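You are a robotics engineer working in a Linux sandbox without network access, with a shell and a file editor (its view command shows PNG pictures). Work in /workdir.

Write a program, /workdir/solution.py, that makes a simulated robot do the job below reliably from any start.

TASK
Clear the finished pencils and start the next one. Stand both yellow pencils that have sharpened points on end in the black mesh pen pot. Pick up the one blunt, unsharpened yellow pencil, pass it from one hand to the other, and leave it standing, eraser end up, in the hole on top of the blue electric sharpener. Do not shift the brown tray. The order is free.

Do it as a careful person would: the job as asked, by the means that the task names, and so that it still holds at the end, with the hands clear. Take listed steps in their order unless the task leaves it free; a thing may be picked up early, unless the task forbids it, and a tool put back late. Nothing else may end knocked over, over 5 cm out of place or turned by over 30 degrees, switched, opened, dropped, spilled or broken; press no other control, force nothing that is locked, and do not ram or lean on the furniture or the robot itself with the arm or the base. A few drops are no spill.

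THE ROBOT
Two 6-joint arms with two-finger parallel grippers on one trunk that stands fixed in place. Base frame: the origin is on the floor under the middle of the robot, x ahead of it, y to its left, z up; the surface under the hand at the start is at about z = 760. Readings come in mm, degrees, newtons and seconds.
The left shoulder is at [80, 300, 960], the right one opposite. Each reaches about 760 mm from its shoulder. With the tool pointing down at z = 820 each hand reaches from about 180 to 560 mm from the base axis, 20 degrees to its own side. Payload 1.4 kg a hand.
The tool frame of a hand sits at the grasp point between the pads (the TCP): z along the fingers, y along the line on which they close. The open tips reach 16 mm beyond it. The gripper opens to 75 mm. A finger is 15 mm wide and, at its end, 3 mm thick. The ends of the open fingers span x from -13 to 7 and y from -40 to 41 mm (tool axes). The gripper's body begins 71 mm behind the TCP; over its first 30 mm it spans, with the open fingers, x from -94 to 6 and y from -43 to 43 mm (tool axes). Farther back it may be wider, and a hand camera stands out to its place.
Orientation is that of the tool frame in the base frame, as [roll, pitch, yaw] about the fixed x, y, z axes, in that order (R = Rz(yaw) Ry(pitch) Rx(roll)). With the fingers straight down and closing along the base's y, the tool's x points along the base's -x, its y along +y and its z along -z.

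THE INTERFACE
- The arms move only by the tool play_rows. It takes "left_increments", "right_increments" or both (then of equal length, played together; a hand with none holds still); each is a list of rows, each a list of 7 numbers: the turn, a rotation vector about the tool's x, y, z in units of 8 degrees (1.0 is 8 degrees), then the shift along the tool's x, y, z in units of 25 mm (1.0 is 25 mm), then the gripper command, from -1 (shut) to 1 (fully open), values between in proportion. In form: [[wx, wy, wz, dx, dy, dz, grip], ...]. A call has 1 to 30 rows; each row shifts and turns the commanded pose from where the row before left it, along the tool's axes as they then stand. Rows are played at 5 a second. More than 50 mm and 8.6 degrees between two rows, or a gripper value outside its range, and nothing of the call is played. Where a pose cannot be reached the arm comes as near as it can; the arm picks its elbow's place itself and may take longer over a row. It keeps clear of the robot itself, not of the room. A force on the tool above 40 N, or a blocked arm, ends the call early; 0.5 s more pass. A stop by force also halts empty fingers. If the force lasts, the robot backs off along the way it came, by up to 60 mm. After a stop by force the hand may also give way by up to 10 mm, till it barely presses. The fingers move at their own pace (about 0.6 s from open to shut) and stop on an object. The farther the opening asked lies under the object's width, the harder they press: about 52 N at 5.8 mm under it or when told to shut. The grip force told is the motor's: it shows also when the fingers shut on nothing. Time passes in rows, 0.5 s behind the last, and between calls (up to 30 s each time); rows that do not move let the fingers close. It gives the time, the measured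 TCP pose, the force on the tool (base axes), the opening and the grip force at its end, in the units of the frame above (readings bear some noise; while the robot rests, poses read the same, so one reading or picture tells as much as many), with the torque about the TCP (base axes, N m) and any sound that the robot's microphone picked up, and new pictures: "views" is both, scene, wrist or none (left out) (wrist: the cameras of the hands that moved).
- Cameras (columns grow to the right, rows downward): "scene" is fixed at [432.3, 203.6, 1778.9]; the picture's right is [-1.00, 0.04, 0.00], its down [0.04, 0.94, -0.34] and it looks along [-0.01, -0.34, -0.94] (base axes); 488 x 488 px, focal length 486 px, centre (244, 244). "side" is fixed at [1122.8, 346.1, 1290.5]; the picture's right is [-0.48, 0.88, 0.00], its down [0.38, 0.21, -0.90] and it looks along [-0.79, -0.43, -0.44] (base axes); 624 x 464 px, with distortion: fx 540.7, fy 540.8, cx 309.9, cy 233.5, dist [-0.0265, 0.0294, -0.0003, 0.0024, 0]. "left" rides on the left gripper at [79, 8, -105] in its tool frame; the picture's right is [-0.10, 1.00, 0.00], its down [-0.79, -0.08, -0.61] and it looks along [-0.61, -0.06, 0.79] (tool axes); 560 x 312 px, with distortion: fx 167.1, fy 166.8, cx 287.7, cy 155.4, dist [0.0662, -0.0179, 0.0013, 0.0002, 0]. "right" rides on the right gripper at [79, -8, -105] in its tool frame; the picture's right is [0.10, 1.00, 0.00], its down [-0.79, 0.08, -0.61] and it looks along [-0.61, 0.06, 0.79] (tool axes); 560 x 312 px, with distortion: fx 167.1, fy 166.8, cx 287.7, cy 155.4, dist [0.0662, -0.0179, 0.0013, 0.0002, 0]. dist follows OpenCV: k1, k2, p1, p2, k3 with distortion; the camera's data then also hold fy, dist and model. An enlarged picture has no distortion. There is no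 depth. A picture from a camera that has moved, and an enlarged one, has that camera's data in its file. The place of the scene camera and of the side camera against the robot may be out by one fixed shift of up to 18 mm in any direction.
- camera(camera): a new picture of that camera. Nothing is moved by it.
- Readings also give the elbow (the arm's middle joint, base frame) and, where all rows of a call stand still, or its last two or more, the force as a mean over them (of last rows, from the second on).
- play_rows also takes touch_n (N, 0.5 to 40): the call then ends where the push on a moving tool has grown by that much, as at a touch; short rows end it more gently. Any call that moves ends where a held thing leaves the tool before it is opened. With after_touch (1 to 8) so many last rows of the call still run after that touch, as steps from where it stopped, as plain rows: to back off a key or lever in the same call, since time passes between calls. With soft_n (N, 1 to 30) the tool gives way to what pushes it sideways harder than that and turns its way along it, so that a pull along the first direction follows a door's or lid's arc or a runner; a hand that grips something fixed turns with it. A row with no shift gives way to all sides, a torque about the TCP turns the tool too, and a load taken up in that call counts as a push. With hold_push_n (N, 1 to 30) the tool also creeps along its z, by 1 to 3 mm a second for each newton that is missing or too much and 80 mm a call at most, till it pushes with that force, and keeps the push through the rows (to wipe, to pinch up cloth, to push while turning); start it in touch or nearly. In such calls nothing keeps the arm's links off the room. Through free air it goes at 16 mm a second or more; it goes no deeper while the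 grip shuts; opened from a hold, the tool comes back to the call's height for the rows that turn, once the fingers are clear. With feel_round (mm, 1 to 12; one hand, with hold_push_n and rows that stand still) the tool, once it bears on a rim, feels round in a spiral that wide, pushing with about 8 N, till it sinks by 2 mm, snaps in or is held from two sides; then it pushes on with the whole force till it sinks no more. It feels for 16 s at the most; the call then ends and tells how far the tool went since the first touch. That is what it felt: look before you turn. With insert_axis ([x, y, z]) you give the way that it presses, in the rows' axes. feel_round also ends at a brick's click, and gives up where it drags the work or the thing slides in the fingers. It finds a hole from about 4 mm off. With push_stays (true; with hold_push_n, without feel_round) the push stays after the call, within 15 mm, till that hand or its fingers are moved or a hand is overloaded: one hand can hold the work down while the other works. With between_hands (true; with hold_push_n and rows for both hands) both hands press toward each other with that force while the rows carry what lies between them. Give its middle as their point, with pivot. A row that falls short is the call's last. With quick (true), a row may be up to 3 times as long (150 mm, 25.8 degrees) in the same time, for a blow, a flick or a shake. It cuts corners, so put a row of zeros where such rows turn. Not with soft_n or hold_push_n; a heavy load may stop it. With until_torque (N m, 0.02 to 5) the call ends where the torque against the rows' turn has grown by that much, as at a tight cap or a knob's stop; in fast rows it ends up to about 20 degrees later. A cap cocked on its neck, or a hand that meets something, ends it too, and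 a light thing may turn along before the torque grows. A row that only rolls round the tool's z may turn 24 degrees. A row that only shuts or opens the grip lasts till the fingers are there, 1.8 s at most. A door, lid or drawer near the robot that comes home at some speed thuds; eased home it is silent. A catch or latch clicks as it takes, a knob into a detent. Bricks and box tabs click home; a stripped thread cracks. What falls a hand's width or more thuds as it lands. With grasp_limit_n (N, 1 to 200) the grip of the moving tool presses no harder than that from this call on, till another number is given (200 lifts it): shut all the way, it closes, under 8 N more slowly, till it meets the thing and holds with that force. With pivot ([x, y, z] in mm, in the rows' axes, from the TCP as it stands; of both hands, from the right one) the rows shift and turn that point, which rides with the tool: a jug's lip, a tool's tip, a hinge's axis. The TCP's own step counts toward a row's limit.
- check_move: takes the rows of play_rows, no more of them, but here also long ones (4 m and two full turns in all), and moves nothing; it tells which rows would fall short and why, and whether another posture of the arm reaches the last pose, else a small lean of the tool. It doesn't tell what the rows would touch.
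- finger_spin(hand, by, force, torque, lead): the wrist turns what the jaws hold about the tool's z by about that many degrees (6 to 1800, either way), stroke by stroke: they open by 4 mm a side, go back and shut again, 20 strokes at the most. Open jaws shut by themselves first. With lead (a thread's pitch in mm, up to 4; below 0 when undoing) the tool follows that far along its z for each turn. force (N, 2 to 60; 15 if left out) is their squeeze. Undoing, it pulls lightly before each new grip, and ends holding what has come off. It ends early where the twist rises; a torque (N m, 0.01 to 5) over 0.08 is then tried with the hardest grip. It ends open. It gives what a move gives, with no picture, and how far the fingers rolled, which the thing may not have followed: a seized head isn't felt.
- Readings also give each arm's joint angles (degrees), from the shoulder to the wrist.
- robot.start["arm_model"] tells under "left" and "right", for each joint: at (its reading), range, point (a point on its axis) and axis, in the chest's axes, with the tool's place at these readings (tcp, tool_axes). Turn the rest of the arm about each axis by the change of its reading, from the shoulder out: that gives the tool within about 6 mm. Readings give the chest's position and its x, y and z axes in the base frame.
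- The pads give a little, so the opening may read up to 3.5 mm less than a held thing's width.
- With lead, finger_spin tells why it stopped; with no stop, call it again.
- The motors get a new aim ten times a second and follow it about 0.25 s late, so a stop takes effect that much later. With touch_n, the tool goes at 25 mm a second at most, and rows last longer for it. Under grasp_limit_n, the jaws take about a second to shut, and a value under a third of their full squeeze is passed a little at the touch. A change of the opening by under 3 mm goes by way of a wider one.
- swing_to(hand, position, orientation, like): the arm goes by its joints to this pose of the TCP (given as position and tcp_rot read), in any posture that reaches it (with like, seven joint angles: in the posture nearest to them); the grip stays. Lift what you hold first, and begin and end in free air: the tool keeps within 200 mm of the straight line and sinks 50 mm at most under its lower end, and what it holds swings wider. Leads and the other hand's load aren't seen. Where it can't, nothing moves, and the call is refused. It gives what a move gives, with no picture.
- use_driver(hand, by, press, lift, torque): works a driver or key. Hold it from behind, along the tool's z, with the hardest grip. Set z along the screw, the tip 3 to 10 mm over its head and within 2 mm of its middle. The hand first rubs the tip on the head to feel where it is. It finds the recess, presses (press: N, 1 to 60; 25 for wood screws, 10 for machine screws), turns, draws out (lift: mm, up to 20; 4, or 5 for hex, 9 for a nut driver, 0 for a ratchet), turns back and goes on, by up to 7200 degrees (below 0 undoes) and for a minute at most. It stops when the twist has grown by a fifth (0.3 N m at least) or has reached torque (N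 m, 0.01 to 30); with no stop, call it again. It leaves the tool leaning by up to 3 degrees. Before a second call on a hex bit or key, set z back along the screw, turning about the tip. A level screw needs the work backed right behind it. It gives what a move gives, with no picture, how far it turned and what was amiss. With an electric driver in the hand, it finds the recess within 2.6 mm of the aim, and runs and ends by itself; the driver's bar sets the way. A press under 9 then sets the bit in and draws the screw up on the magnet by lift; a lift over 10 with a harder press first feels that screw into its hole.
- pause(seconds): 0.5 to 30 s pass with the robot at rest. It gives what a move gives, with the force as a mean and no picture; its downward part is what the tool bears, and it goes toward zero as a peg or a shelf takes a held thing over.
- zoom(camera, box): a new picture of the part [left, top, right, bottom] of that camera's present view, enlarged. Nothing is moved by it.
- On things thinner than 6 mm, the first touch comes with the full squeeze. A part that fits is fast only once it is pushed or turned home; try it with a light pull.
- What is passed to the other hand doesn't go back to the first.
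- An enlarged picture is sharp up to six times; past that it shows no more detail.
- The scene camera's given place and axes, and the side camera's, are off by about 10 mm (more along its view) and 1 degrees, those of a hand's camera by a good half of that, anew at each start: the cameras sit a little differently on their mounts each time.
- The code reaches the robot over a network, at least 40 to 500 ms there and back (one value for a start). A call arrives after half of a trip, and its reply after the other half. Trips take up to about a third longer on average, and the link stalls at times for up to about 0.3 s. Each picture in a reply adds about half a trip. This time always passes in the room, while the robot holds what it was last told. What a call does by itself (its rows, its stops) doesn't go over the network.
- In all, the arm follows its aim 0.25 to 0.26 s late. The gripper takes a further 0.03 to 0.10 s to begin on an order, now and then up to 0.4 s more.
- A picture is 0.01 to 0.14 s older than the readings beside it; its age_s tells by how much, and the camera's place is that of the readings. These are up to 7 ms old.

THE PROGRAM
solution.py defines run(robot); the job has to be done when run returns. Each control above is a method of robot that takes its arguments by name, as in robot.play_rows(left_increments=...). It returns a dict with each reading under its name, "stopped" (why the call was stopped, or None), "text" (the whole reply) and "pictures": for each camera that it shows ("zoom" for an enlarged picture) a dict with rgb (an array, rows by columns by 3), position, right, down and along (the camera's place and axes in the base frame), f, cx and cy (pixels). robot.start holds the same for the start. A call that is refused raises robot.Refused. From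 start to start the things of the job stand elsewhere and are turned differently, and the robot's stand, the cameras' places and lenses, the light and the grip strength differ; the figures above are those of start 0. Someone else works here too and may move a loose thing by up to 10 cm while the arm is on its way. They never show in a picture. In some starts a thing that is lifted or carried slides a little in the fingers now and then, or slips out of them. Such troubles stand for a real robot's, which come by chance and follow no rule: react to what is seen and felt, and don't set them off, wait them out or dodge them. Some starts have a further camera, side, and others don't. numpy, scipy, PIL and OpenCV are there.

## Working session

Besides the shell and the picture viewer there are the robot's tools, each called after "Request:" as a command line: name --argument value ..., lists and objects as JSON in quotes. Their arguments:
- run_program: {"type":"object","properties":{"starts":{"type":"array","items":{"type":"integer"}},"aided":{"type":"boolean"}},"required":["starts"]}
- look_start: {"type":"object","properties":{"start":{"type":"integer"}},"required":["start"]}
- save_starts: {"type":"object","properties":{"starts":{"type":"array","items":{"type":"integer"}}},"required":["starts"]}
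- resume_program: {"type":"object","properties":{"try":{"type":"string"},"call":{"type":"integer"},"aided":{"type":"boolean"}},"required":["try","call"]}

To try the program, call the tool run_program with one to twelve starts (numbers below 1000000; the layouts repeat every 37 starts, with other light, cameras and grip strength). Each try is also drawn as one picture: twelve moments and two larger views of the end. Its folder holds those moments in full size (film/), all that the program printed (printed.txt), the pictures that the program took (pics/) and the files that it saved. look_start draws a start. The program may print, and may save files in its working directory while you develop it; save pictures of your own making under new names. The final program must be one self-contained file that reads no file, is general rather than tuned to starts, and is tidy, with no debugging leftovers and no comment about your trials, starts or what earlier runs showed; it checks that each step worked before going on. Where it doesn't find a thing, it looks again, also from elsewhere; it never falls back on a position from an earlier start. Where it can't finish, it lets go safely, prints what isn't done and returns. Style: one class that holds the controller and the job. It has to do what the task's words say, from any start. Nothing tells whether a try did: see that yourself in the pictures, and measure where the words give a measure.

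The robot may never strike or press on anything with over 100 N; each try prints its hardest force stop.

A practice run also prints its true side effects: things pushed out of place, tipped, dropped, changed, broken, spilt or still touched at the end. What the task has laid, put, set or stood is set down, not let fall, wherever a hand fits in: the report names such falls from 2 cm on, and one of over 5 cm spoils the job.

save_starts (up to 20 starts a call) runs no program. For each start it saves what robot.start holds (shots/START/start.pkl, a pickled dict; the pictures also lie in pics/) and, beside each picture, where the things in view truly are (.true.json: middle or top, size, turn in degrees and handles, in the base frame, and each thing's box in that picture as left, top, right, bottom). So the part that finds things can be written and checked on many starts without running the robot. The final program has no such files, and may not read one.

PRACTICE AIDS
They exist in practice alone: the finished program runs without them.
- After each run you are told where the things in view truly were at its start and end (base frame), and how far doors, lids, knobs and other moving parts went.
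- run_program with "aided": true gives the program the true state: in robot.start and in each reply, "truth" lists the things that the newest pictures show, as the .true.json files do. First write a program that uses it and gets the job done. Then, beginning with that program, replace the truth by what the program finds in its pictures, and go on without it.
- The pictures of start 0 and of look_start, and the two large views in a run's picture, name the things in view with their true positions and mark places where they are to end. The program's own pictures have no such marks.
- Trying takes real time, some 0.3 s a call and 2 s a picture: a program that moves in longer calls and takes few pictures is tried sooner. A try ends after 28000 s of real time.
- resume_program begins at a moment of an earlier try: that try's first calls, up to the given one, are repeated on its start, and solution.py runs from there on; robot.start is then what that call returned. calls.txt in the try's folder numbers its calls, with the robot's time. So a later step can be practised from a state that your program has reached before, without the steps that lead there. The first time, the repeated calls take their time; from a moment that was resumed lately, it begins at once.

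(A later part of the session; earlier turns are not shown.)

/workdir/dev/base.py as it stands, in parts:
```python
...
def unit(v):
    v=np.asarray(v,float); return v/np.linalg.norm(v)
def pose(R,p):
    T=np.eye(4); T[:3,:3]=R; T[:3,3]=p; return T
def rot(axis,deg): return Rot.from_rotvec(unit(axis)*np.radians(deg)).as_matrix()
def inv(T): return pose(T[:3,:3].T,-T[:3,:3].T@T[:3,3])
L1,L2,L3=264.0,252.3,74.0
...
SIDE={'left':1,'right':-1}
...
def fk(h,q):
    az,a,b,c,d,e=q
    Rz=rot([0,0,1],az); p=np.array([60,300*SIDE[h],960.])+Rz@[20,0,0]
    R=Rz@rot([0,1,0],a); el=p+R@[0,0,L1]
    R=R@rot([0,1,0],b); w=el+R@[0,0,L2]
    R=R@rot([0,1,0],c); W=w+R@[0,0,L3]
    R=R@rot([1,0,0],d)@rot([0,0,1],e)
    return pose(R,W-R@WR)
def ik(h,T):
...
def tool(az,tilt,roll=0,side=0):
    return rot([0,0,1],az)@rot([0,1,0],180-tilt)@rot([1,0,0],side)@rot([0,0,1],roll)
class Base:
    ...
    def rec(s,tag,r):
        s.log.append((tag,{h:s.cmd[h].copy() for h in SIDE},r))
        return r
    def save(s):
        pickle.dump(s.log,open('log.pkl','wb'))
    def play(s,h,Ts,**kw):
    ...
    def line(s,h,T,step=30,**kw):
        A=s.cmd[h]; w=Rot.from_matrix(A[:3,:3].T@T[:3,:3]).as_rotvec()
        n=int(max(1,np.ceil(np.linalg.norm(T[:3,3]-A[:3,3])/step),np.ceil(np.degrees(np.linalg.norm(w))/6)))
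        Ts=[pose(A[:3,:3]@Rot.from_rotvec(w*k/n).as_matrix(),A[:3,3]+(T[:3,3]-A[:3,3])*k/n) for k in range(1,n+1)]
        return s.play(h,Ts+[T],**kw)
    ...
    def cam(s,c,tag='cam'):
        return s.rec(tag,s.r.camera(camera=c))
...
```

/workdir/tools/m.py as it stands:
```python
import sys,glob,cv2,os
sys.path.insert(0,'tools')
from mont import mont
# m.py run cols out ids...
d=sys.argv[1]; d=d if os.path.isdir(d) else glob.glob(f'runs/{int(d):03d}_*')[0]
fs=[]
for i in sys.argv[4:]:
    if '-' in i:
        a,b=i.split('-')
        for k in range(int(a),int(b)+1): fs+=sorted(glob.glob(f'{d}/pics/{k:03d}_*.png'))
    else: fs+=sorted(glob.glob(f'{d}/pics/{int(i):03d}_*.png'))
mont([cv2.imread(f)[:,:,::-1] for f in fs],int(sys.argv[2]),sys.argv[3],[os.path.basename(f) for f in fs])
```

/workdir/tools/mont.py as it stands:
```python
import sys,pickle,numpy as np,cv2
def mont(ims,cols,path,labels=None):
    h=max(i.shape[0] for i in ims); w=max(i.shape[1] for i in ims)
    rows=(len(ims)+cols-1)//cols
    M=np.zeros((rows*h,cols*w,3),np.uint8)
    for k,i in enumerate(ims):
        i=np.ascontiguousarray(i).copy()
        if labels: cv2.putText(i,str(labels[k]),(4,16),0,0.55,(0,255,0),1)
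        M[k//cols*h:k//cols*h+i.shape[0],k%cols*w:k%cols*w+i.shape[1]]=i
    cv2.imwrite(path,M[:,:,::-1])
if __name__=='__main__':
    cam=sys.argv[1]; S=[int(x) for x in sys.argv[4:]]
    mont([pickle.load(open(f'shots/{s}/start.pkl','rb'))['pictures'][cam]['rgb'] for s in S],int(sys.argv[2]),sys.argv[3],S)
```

View /workdir/view/a.png

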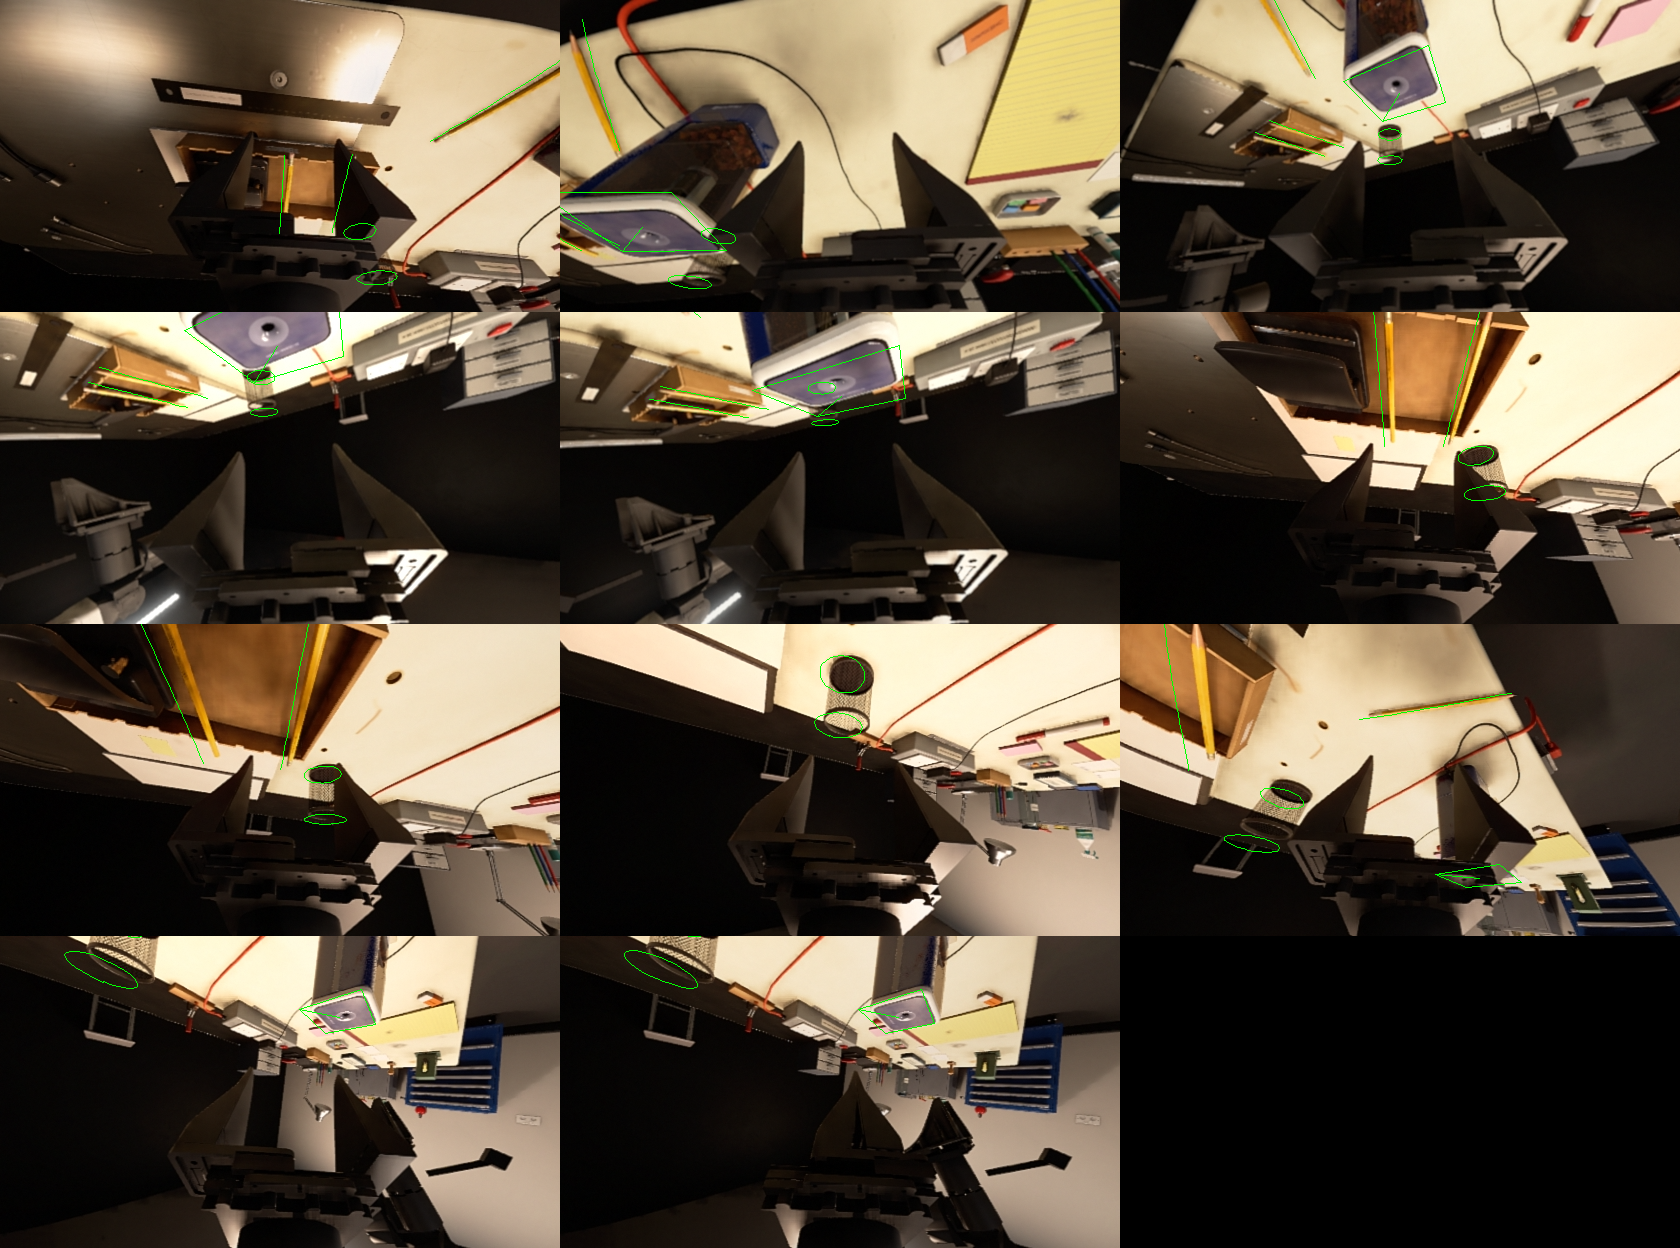

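```bash
cd /workdir; cat >> dev/base.py <<'E'
    def joints(s,h,T,**kw):
        a=ik(h,s.cmd[h]); b=ik(h,T); n=int(np.abs(a-b).max()/4)+1
        while True:
            Ts=[fk(h,a+(b-a)*k/n) for k in range(n+1)]
            if max(np.linalg.norm(A[:3,3]-B[:3,3]) for A,B in zip(Ts,Ts[1:]))<40 and max(Rot.from_matrix(A[:3,:3].T@B[:3,:3]).magnitude() for A,B in zip(Ts,Ts[1:]))<np.radians(7): break
            n+=1
        return s.play(h,Ts[1:]+[T,T],**kw)
def okq(q): return q is not None and -80<q[1]<110 and 12<q[2]<150 and -68<q[3]<96 and abs(q[4])<80 and abs(q[5])<110
E
cat > dev/e2.py <<'E'
def run(robot):
    s=Base(robot); s.rec('start',robot.start); rng=np.random.default_rng(1)
    park={h:pose(tool(25*SIDE[h],30),[330,430*SIDE[h],1030]) for h in SIDE}
    for h in SIDE:
        T=s.cmd[h].copy(); T[2,3]=1000; s.line(h,T); s.joints(h,park[h])
    for h in SIDE:
        n=0; s.grip[h]=1
        while n<32:
            p=np.array([rng.uniform(330,620),SIDE[h]*rng.uniform(-100,300),rng.uniform(1010,1080)])
            az=np.degrees(np.arctan2(p[1]-300*SIDE[h],p[0]-60))
            T=pose(tool(az,rng.uniform(0,60),rng.uniform(-80,80),rng.uniform(-25,25)),p)
            if not okq(ik(h,T)): continue
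            s.joints(h,T); s.rec('pose',s.last); s.cam(h); n+=1
        s.joints(h,park[h])
    s.cam('scene')
    s.save()
E
cat dev/base.py dev/e2.py > solution.py
```

```text
(no output)
```

Request:
run_program --starts '[0,37]' --aided true

```text
start 0: the program ran to its end; ended at 320 s after 137 calls; force stops 0; side effects: none; picture: runs/004_start0/film.png
truly, at the start (base frame, mm): sharpened pencil middle [364.0, -19.0, 764.0], turned 146.0 degrees; pen pot top [728.0, -79.0, 764.0], turned 29.0 degrees; sharpened pencil middle [534.0, -202.0, 820.0], turned -173.0 degrees; unsharpened pencil middle [544.0, -295.0, 821.0], turned 2.0 degrees; electric sharpener hole top [423.0, 141.0, 872.0], turned -96.0 degrees; steel ruler middle [403.0, -321.0, 780.0], turned -90.0 degrees; shavings bin middle [410.0, 153.0, 859.0], turned -96.0 degrees; hole punch lever middle [525.0, -388.0, 846.0], turned to -0.0 degrees (shut 0.0, open 16.0); sharpener rotor middle [423.0, 141.0, 874.0], turned to -0.0 degrees (shut 0.0, open 360.0); pencil tray middle [535.0, -312.0, 802.0], turned -90.0 degrees; sharpener lead middle [498.0, 222.0, 771.0]; electric pencil sharpener middle [423.0, 141.0, 840.0], turned -96.0 degrees; hole punch middle [535.0, -388.0, 807.0], turned -90.0 degrees; eraser middle [360.0, 440.0, 766.0], turned -65.0 degrees; small barrel plug middle [414.0, 87.0, 781.0], turned -6.0 degrees; square work board middle [611.0, -351.0, 782.0], turned -89.0 degrees
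truly, at the end (base frame, mm): sharpened pencil middle [364.0, -19.0, 764.0], turned 146.0 degrees; pen pot top [728.0, -79.0, 764.0], turned 29.0 degrees; sharpened pencil middle [534.0, -202.0, 820.0], turned -173.0 degrees; unsharpened pencil middle [544.0, -295.0, 821.0], turned 2.0 degrees; electric sharpener hole top [423.0, 141.0, 872.0], turned -96.0 degrees; eraser middle [360.0, 440.0, 766.0], turned -65.0 degrees; hole punch lever middle [525.0, -388.0, 846.0], turned to -0.0 degrees (shut 0.0, open 16.0); steel ruler middle [403.0, -321.0, 780.0], turned -90.0 degrees; hole punch middle [535.0, -388.0, 807.0], turned -90.0 degrees; pencil tray middle [535.0, -312.0, 802.0], turned -90.0 degrees; notepad middle [460.0, 600.0, 764.0], turned -86.0 degrees; sharpener rotor middle [423.0, 141.0, 874.0], turned to -0.0 degrees (shut 0.0, open 360.0); shavings bin middle [410.0, 153.0, 859.0], turned -96.0 degrees; electric pencil sharpener middle [423.0, 141.0, 840.0], turned -96.0 degrees; sharpener lead middle [498.0, 222.0, 771.0]; square work board middle [611.0, -351.0, 782.0], turned -89.0 degrees
truly, parts that move: hole punch lever turns from 0 (shut) to 16 (open) degrees: -0 at the start, -0 to -0 on the way, -0 at the end; sharpener rotor turns from 0 (shut) to 360 (open) degrees: -0 at the start, -0 to -0 on the way, -0 at the end

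start 37: the program ran to its end; ended at 353 s after 137 calls; force stops 0; side effects: none; picture: runs/004_start37/film.png
truly, at the start (base frame, mm): sharpened pencil middle [364.0, -19.0, 764.0], turned 146.0 degrees; pen pot top [728.0, -79.0, 764.0], turned 29.0 degrees; sharpened pencil middle [534.0, -202.0, 820.0], turned -173.0 degrees; unsharpened pencil middle [544.0, -295.0, 821.0], turned 2.0 degrees; electric sharpener hole top [423.0, 141.0, 872.0], turned -96.0 degrees; steel ruler middle [403.0, -321.0, 780.0], turned -90.0 degrees; shavings bin middle [410.0, 153.0, 859.0], turned -96.0 degrees; hole punch lever middle [525.0, -388.0, 846.0], turned to -0.0 degrees (shut 0.0, open 16.0); sharpener rotor middle [423.0, 141.0, 874.0], turned to -0.0 degrees (shut 0.0, open 360.0); pencil tray middle [535.0, -312.0, 802.0], turned -90.0 degrees; sharpener lead middle [498.0, 222.0, 771.0]; electric pencil sharpener middle [423.0, 141.0, 840.0], turned -96.0 degrees; eraser middle [360.0, 440.0, 766.0], turned -65.0 degrees; hole punch middle [535.0, -388.0, 807.0], turned -90.0 degrees; small barrel plug middle [414.0, 87.0, 781.0], turned -6.0 degrees; square work board middle [611.0, -351.0, 782.0], turned -89.0 degrees
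truly, at the end (base frame, mm): sharpened pencil middle [364.0, -19.0, 764.0], turned 146.0 degrees; pen pot top [728.0, -79.0, 764.0], turned 29.0 degrees; sharpened pencil middle [534.0, -202.0, 820.0], turned -173.0 degrees; unsharpened pencil middle [544.0, -295.0, 821.0], turned 2.0 degrees; electric sharpener hole top [423.0, 141.0, 872.0], turned -96.0 degrees; eraser middle [360.0, 440.0, 766.0], turned -65.0 degrees; hole punch lever middle [525.0, -388.0, 846.0], turned to -0.0 degrees (shut 0.0, open 16.0); steel ruler middle [403.0, -321.0, 780.0], turned -90.0 degrees; hole punch middle [535.0, -388.0, 807.0], turned -90.0 degrees; pencil tray middle [535.0, -312.0, 802.0], turned -90.0 degrees; notepad middle [460.0, 600.0, 764.0], turned -86.0 degrees; sharpener rotor middle [423.0, 141.0, 874.0], turned to -0.0 degrees (shut 0.0, open 360.0); shavings bin middle [410.0, 153.0, 859.0], turned -96.0 degrees; electric pencil sharpener middle [423.0, 141.0, 840.0], turned -96.0 degrees; sharpener lead middle [498.0, 222.0, 771.0]; square work board middle [611.0, -351.0, 782.0], turned -89.0 degrees
truly, parts that move: hole punch lever turns from 0 (shut) to 16 (open) degrees: -0 at the start, -0 to -0 on the way, -0 at the end; sharpener rotor turns from 0 (shut) to 360 (open) degrees: -0 at the start, -0 to -0 on the way, -0 at the end
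```

```bash
cd /workdir; cat > tools/sfm.py <<'E'
import sys,pickle,numpy as np,cv2
exec(open('dev/base.py').read())
run=sys.argv[1]
log=pickle.load(open(f'runs/{run}/log.pkl','rb'))
views=[]
sift=cv2.SIFT_create(1500,contrastThreshold=0.015)
for (t0,c0,r0),(t1,c1,r1) in zip(log,log[1:]):
    if t0=='pose':
        h=list(r1['pictures'])[0]; p=r1['pictures'][h]
        T=pose(Rot.from_euler('xyz',r0[h+'_tcp_rot'],degrees=True).as_matrix(),r0[h+'_position'])
        g=cv2.cvtColor(p['rgb'],cv2.COLOR_RGB2GRAY); g=(255*(g/255.)**0.7).astype(np.uint8)
        m=np.full(g.shape,255,np.uint8); cv2.fillPoly(m,[np.array([[225,125],[255,125],[255,225],[320,225],[320,125],[350,125],[460,230],[420,312],[160,312],[130,230]])],0)
        k,d=sift.detectAndCompute(g,m)
        K=np.array([[p['f'],0,p['cx']],[0,p['fy'],p['cy']],[0,0,1]])
        uv=np.array([x.pt for x in k])+0.25
        n=cv2.undistortPointsIter(uv[:,None],K,p['dist'],None,None,(3,50,1e-8))[:,0]
        d=np.sqrt(d/d.sum(1,keepdims=True))
        C=pose(np.stack([p['right'],p['down'],p['along']],1),p['position'])
        C[:3,:3]=Rot.from_matrix(C[:3,:3]).as_matrix()
        views.append(dict(h=h,T=T,C=C,n=n,d=d,q=r0[h+'_joint angles'],cmd=c0[h],p=p))
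print(len(views))
par={}
def find(a):
    while par.setdefault(a,a)!=a: par[a]=par[par[a]]; a=par[a]
    return a
bf=cv2.BFMatcher()
for i,a in enumerate(views):
    for j,b in enumerate(views[:i]):
        ms=[m for m,n in bf.knnMatch(a['d'],b['d'],k=2) if m.distance<0.75*n.distance]
        if len(ms)<15: continue
        A=a['n'][[m.queryIdx for m in ms]];B=b['n'][[m.trainIdx for m in ms]]
        E,inl=cv2.findEssentialMat(A,B,np.eye(3),cv2.RANSAC,0.999,0.005)
        if inl is None or inl.sum()<14: continue
        for m,o in zip(ms,inl[:,0]):
            if o: par[find((i,m.queryIdx))]=find((j,m.trainIdx))
tr={}
for k in list(par): tr.setdefault(find(k),[]).append(k)
tracks=[]
for t in tr.values():
    from collections import Counter
    c=Counter(i for i,_ in t); t=[x for x in t if c[x[0]]==1]
    if len(t)>=3: tracks.append(t)
print(len(tracks),sum(map(len,tracks)))
pickle.dump((views,tracks),open(f'runs/{run}/sfm.pkl','wb'))
E
cat > tools/ba.py <<'E'
import sys,pickle,numpy as np,cv2
exec(open('dev/base.py').read())
np.set_printoptions(suppress=True,linewidth=170,precision=2)
run=sys.argv[1]
views,tracks=pickle.load(open(f'runs/{run}/sfm.pkl','rb'))
Cs=np.array([v['C'] for v in views]); C0=Cs.copy()
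def tri(t):
    A=np.zeros((3,3));b=np.zeros(3)
    for i,k in t:
        d=Cs[i,:3,:3]@unit([*views[i]['n'][k],1]); M=np.eye(3)-np.outer(d,d); A+=M;b+=M@Cs[i,:3,3]
    return np.linalg.solve(A+1e-9*np.eye(3),b)
def skew(v):
    z=np.zeros(len(v)); return np.stack([z,-v[:,2],v[:,1],v[:,2],z,-v[:,0],-v[:,1],v[:,0],z],1).reshape(-1,3,3)
for rnd,sc in enumerate((0.03,0.01,0.004,0.003)):
    X=np.array([tri(t) for t in tracks])
    ok=[j for j,t in enumerate(tracks) if all(60<(X[j]-Cs[i,:3,3])@Cs[i,:3,2]<2500 for i,k in t)]
    X=X[ok]; ci=np.array([i for j in ok for i,k in tracks[j]]); pj=np.array([n for n,j in enumerate(ok) for _ in tracks[j]]); ob=np.array([views[i]['n'][k] for j in ok for i,k in tracks[j]])
    for it in range(12):
        Rm=Cs[ci,:3,:3]; D=X[pj]-Cs[ci,:3,3]; c=np.einsum('nji,nj->ni',Rm,D); c[:,2]=np.maximum(c[:,2],20)
        r=c[:,:2]/c[:,2:]-ob; w=1/(1+(r**2).sum(1)/sc**2)/sc**2
        Jc=np.zeros((len(c),2,3)); Jc[:,0,0]=Jc[:,1,1]=1/c[:,2]; Jc[:,:,2]=-c[:,:2]/c[:,2:]**2
        Jx=Jc@Rm.transpose(0,2,1); Jp=np.concatenate([Jx@skew(D),-Jx],2)
        N=len(Cs); U=np.zeros((N,6,N,6)); V=np.tile(np.eye(3)*1e-4,(len(X),1,1)); W=np.zeros((len(X),N,6,3)); g=np.zeros((N,6)); gx=np.zeros((len(X),3))
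        Ui=np.zeros((N,6,6)); np.add.at(Ui,ci,w[:,None,None]*Jp.transpose(0,2,1)@Jp); np.add.at(V,pj,w[:,None,None]*Jx.transpose(0,2,1)@Jx)
        W[pj,ci]=w[:,None,None]*Jp.transpose(0,2,1)@Jx
        np.add.at(g,ci,np.einsum('n,nij,ni->nj',w,Jp,r)); np.add.at(gx,pj,np.einsum('n,nij,ni->nj',w,Jx,r))
        P=np.array([1/0.1**2]*3+[1/25**2]*3)
        for i in range(N):
            U[i,:,i,:]=Ui[i]+np.diag(P); g[i]+=P*np.r_[Rot.from_matrix(Cs[i,:3,:3]@C0[i,:3,:3].T).as_rotvec(),Cs[i,:3,3]-C0[i,:3,3]]
        W=W.reshape(len(X),N*6,3); Vi=np.linalg.inv(V); WV=W@Vi
        S=U.reshape(N*6,N*6)-WV.transpose(1,0,2).reshape(N*6,-1)@W.transpose(1,0,2).reshape(N*6,-1).T
        dc=np.linalg.solve(S,-(g.ravel()-np.einsum('nij,nj->i',WV,gx))); dx=-np.einsum('nij,nj->ni',Vi,gx+np.einsum('nij,i->nj',W,dc))
        X+=dx; dc=dc.reshape(N,6)
        Cs[:,:3,:3]=Rot.from_rotvec(dc[:,:3]).as_matrix()@Cs[:,:3,:3]; Cs[:,:3,3]+=dc[:,3:]
    print(rnd,len(X),np.median(np.hypot(*r.T))*167)
cnt=np.bincount(ci,np.hypot(*r.T)<0.006,minlength=N)
print(cnt)
pickle.dump((Cs,cnt,X),open(f'runs/{run}/ba.pkl','wb'))
E
for r in 004_start0 004_start37; do python3 tools/sfm.py $r && python3 tools/ba.py $r; done
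```

```text
64
1211 7520
0 1068 0.7327487288338156
1 1076 0.5520603482883445
2 1070 0.45002410759611633
3 1065 0.42229937447169147
[105. 100.  32.  87.  46.  40. 123.  66.  87.  22. 113.  97.  31.  73.  86.   8.  45. 112.  39.  95.  63. 117.  50.  19. 114.  59.  87. 102.   9. 105.   1.  64. 114.
 101.  45. 126.  56. 131. 124.  21.  16.  63.  77. 106.  61.  62. 141.  48.  81.  39.  95. 128.  74. 106. 135.  50.   9. 108.  62.   8.  77.  49. 103.  66.]
64
1190 7450
0 1049 0.6976829821860222
1 1060 0.5427779692689968
2 1057 0.4296829087405363
3 1052 0.4092709021147277
[ 83.  84.  27.  68.  39.  37.  84.  55.  75.  15. 105.  86.  28.  63.  80.   0.  34.  92.  28.  88.  57. 109.  48.  17. 106.  60.  71.  99.  15.  92.   0.  56. 137.
 118.  39. 131.  90. 131. 134.  36.   4.  91. 110. 131.  61.  67. 149.  70.  72.  18.  91. 130. 103. 122. 127.  42.   4. 129.  50.   7.  84.  69. 112.  75.]
```

```bash
cd /workdir; cat > tools/fit.py <<'E'
import sys,pickle,numpy as np
exec(open('dev/base.py').read())
from scipy.optimize import least_squares
np.set_printoptions(suppress=True,linewidth=170,precision=2)
def chain(h,q):
    az,a,b,c,d,e=q
    Rz=rot([0,0,1],az); p0=np.array([60,300*SIDE[h],960.]); p=p0+Rz@[20,0,0]; y=Rz[:,1]
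    R=Rz@rot([0,1,0],a); el=p+R@[0,0,L1]
    R=R@rot([0,1,0],b); w=el+R@[0,0,L2]
    R=R@rot([0,1,0],c); W=w+R@[0,0,L3]; x=R[:,0]
    R=R@rot([1,0,0],d)@rot([0,0,1],e)
    pts=[p0,p,el,w,W,W]; ax=[np.array([0,0,1.]),y,y,y,x,R[:,2]]
    ms=[(0,p),(1.2,(p+el)/2),(0.9,(el+w)/2),(0.4,W),(0.4,W+20*R[:,2]),(0.7,W+80*R[:,2]+3*R[:,0])]
    return np.array([sum(np.cross(c-pts[j],[0,0,-9.81e-3*m])@ax[j] for m,c in ms[j:]) for j in range(6)])
run=sys.argv[1]
views,tracks=pickle.load(open(f'runs/{run}/sfm.pkl','rb')); Cs,cnt,X=pickle.load(open(f'runs/{run}/ba.pkl','rb'))
prev={}
for v in views:
    v['qq']=ik(v['h'],v['T']); v['tau']=chain(v['h'],v['qq']); v['dir']=np.sign(v['qq']-prev.get(v['h'],v['qq'])); prev[v['h']]=v['qq']
use=[i for i in range(len(views)) if cnt[i]>45]
M={h:inv(v['T'])@v['C'] for v in views for h in [v['h']]}
def se(x): return pose(Rot.from_rotvec(x[:3],degrees=True).as_matrix(),x[3:6])
for mode in ([0,0,0,0],[1,0,0,0],[1,1,0,0],[1,1,1,0],[1,1,1,1]):
    def res(x,full=False):
        G=se(x[:6]); out=[]
        for i in use:
            v=views[i]; y=x[7:].reshape(2,5,6)[int(v['h']=='right')]
            q=v['qq']+mode[0]*y[1]+mode[1]*y[2]*v['tau']+mode[2]*y[3]*np.tanh(v['tau']/0.05)+mode[3]*y[4]*v['dir']
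            P=fk(v['h'],q)@M[v['h']]@se(y[0]); C=Cs[i].copy(); C[:3,3]=(C[:3,3]-[450,0,900])*(1+x[6]/100); C=G@C; C[:3,3]+=[450,0,900]
            out.append(np.r_[Rot.from_matrix(C[:3,:3]@P[:3,:3].T).as_rotvec(degrees=True),C[:3,3]-P[:3,3]])
        out=np.array(out)
        if full: return out
        return np.r_[(out*[4,4,4,1,1,1]).ravel(),x[:7]*0.01,(x[7:].reshape(2,5,6)*np.array([[2,2,2,.2,.2,.2],[.3]*6,[.3]*6,[.5]*6,[.5]*6])).ravel()]
    x=least_squares(res,np.zeros(67),loss='soft_l1',max_nfev=12).x
    o=res(x,1); print(mode,'rms',np.sqrt((o**2).mean(0)),'scale',x[6].round(2))
    if mode[0]: print(np.hstack(x[7:].reshape(2,5,6))[:1+sum(mode)])
print(np.array([v['tau'] for v in views]).mean(0),np.array([v['tau'] for v in views]).std(0))
E
python3 tools/fit.py 004_start0 & python3 tools/fit.py 004_start37 > /tmp/b; wait; cat /tmp/b
```

```text
[0, 0, 0, 0] rms [0.33 0.35 0.33 1.63 2.16 2.54] scale 10.96
[1, 0, 0, 0] rms [0.18 0.13 0.21 1.06 0.81 0.92] scale 11.16
[[-0.22  0.13  0.17 -0.09 -0.59  3.74 -0.12 -0.7  -0.26 -5.06  1.95 -9.29]
 [-0.48  0.87  1.19 -3.37 -0.75  2.82 -0.16  0.81  0.76 -1.64  1.43 -0.62]]
[1, 1, 0, 0] rms [0.17 0.19 0.21 1.76 1.24 0.91] scale 10.09
[[-0.22  0.13  0.37  0.36  2.21  3.75 -0.06 -1.27  0.42 -3.45  4.18 -8.09]
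 [-0.98 -0.75 -1.16 -0.71 -1.2   2.19  0.61 -0.47 -1.2   0.8   1.59 -1.11]
 [-0.    0.11 -0.    0.62  0.34  0.02  0.    0.08 -0.09  0.61  0.96  0.36]]
[1, 1, 1, 0] rms [0.12 0.1  0.19 1.02 0.75 0.86] scale 11.17
[[-0.19  0.13  0.17 -0.   -0.89  4.2  -0.13 -0.71 -0.26 -5.28  1.35 -8.8 ]
 [-0.52  0.38 -0.67 -2.31 -0.78  2.79 -0.17  0.38 -0.66 -0.99  1.3  -0.57]
 [ 0.    0.05  0.36 -0.18  0.6  -0.04 -0.    0.04  0.27 -0.09  1.31  0.07]
 [ 0.    0.14 -0.24 -0.73 -0.02 -0.29  0.    0.14 -0.23 -0.35 -0.03  0.64]]
[1, 1, 1, 1] rms [0.11 0.1  0.1  0.94 0.67 0.79] scale 10.86
[[-0.19  0.09  0.1  -0.38 -1.16  4.94 -0.16 -0.66 -0.28 -5.42  1.48 -8.24]
 [-0.53  0.46 -0.58 -2.27 -0.8   2.84 -0.17  0.48 -0.5  -1.12  1.32 -0.52]
 [-0.    0.04  0.35 -0.18  0.05 -0.05  0.    0.04  0.26 -0.14  0.57  0.04]
 [-0.    0.24 -0.15 -0.97  0.12 -0.26  0.    0.22 -0.16 -0.42  0.1   0.38]
 [-0.16 -0.01  0.05  0.04 -0.03  0.02 -0.15  0.01  0.05 -0.01 -0.07 -0.05]]
[ 0.    7.02  5.79  1.04  0.02 -0.  ] [0.   2.13 0.3  0.26 0.16 0.01]
[0, 0, 0, 0] rms [0.33 0.35 0.28 1.63 2.41 2.37] scale 7.33
[1, 0, 0, 0] rms [0.16 0.12 0.2  1.01 0.71 0.72] scale 7.34
[[ 0.78 -0.18 -0.01 -2.32 -2.89  1.45  0.2  -0.03 -0.08  1.98  2.8  -2.41]
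 [-0.57  1.01  1.12 -3.31 -0.74  2.56 -0.08  1.17  0.37 -1.5   1.38 -0.23]]
[1, 1, 0, 0] rms [0.1  0.1  0.18 1.   0.66 0.72] scale 7.37
[[ 0.78 -0.2  -0.03 -2.28 -3.24  1.99  0.2  -0.05 -0.1   1.82  2.4  -1.93]
 [-0.58  0.79 -1.51 -2.81 -0.75  2.54 -0.13  1.08 -0.35 -1.43  1.19 -0.19]
 [ 0.    0.04  0.43 -0.25  0.68  0.04  0.    0.01  0.12  0.1   1.13  2.11]]
[1, 1, 1, 0] rms [0.1  0.1  0.17 1.   0.67 0.71] scale 7.37
[[ 0.78 -0.2  -0.03 -2.27 -3.32  2.    0.2  -0.05 -0.09  1.87  2.18 -1.89]
 [-0.58  0.6  -1.08 -2.17 -0.73  2.54 -0.15  0.81 -0.22 -1.06  1.2  -0.18]
 [-0.    0.04  0.43 -0.26  0.59  0.01  0.    0.01  0.11  0.11  1.49  0.08]
 [ 0.    0.21 -0.37 -0.69  0.02  0.04  0.    0.29 -0.08 -0.37 -0.08  0.51]]
[1, 1, 1, 1] rms [0.36 0.36 0.17 3.59 3.46 1.46] scale 2.69
[[ 0.47 -0.29  1.03 -0.37  0.02  0.15  0.23 -0.3  -0.27  0.38  0.71  0.39]
 [-1.72  0.11 -0.01  0.09 -1.2   0.28  1.46  0.12 -0.1   0.64  1.16  0.84]
 [-0.    0.07 -0.24  0.31  0.02  0.01  0.    0.03 -0.39  0.99  0.05  0.01]
 [ 0.    0.11 -0.01  0.09  0.16  0.15 -0.    0.12 -0.1   0.63  0.29  0.14]
 [-0.22  0.11  0.02 -0.16 -0.01 -0.16 -0.18 -0.02 -0.03 -0.07 -0.1  -0.12]]
[ 0.    7.01  5.79  1.04  0.02 -0.  ] [0.   2.12 0.3  0.26 0.16 0.01]
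```

```bash
cd /workdir
python3 tools/mont.py scene 5 view/a.png 12 13 14 16 18 20 21 22 23 24 25 27 29 30 34
```

```text
(no output)
```

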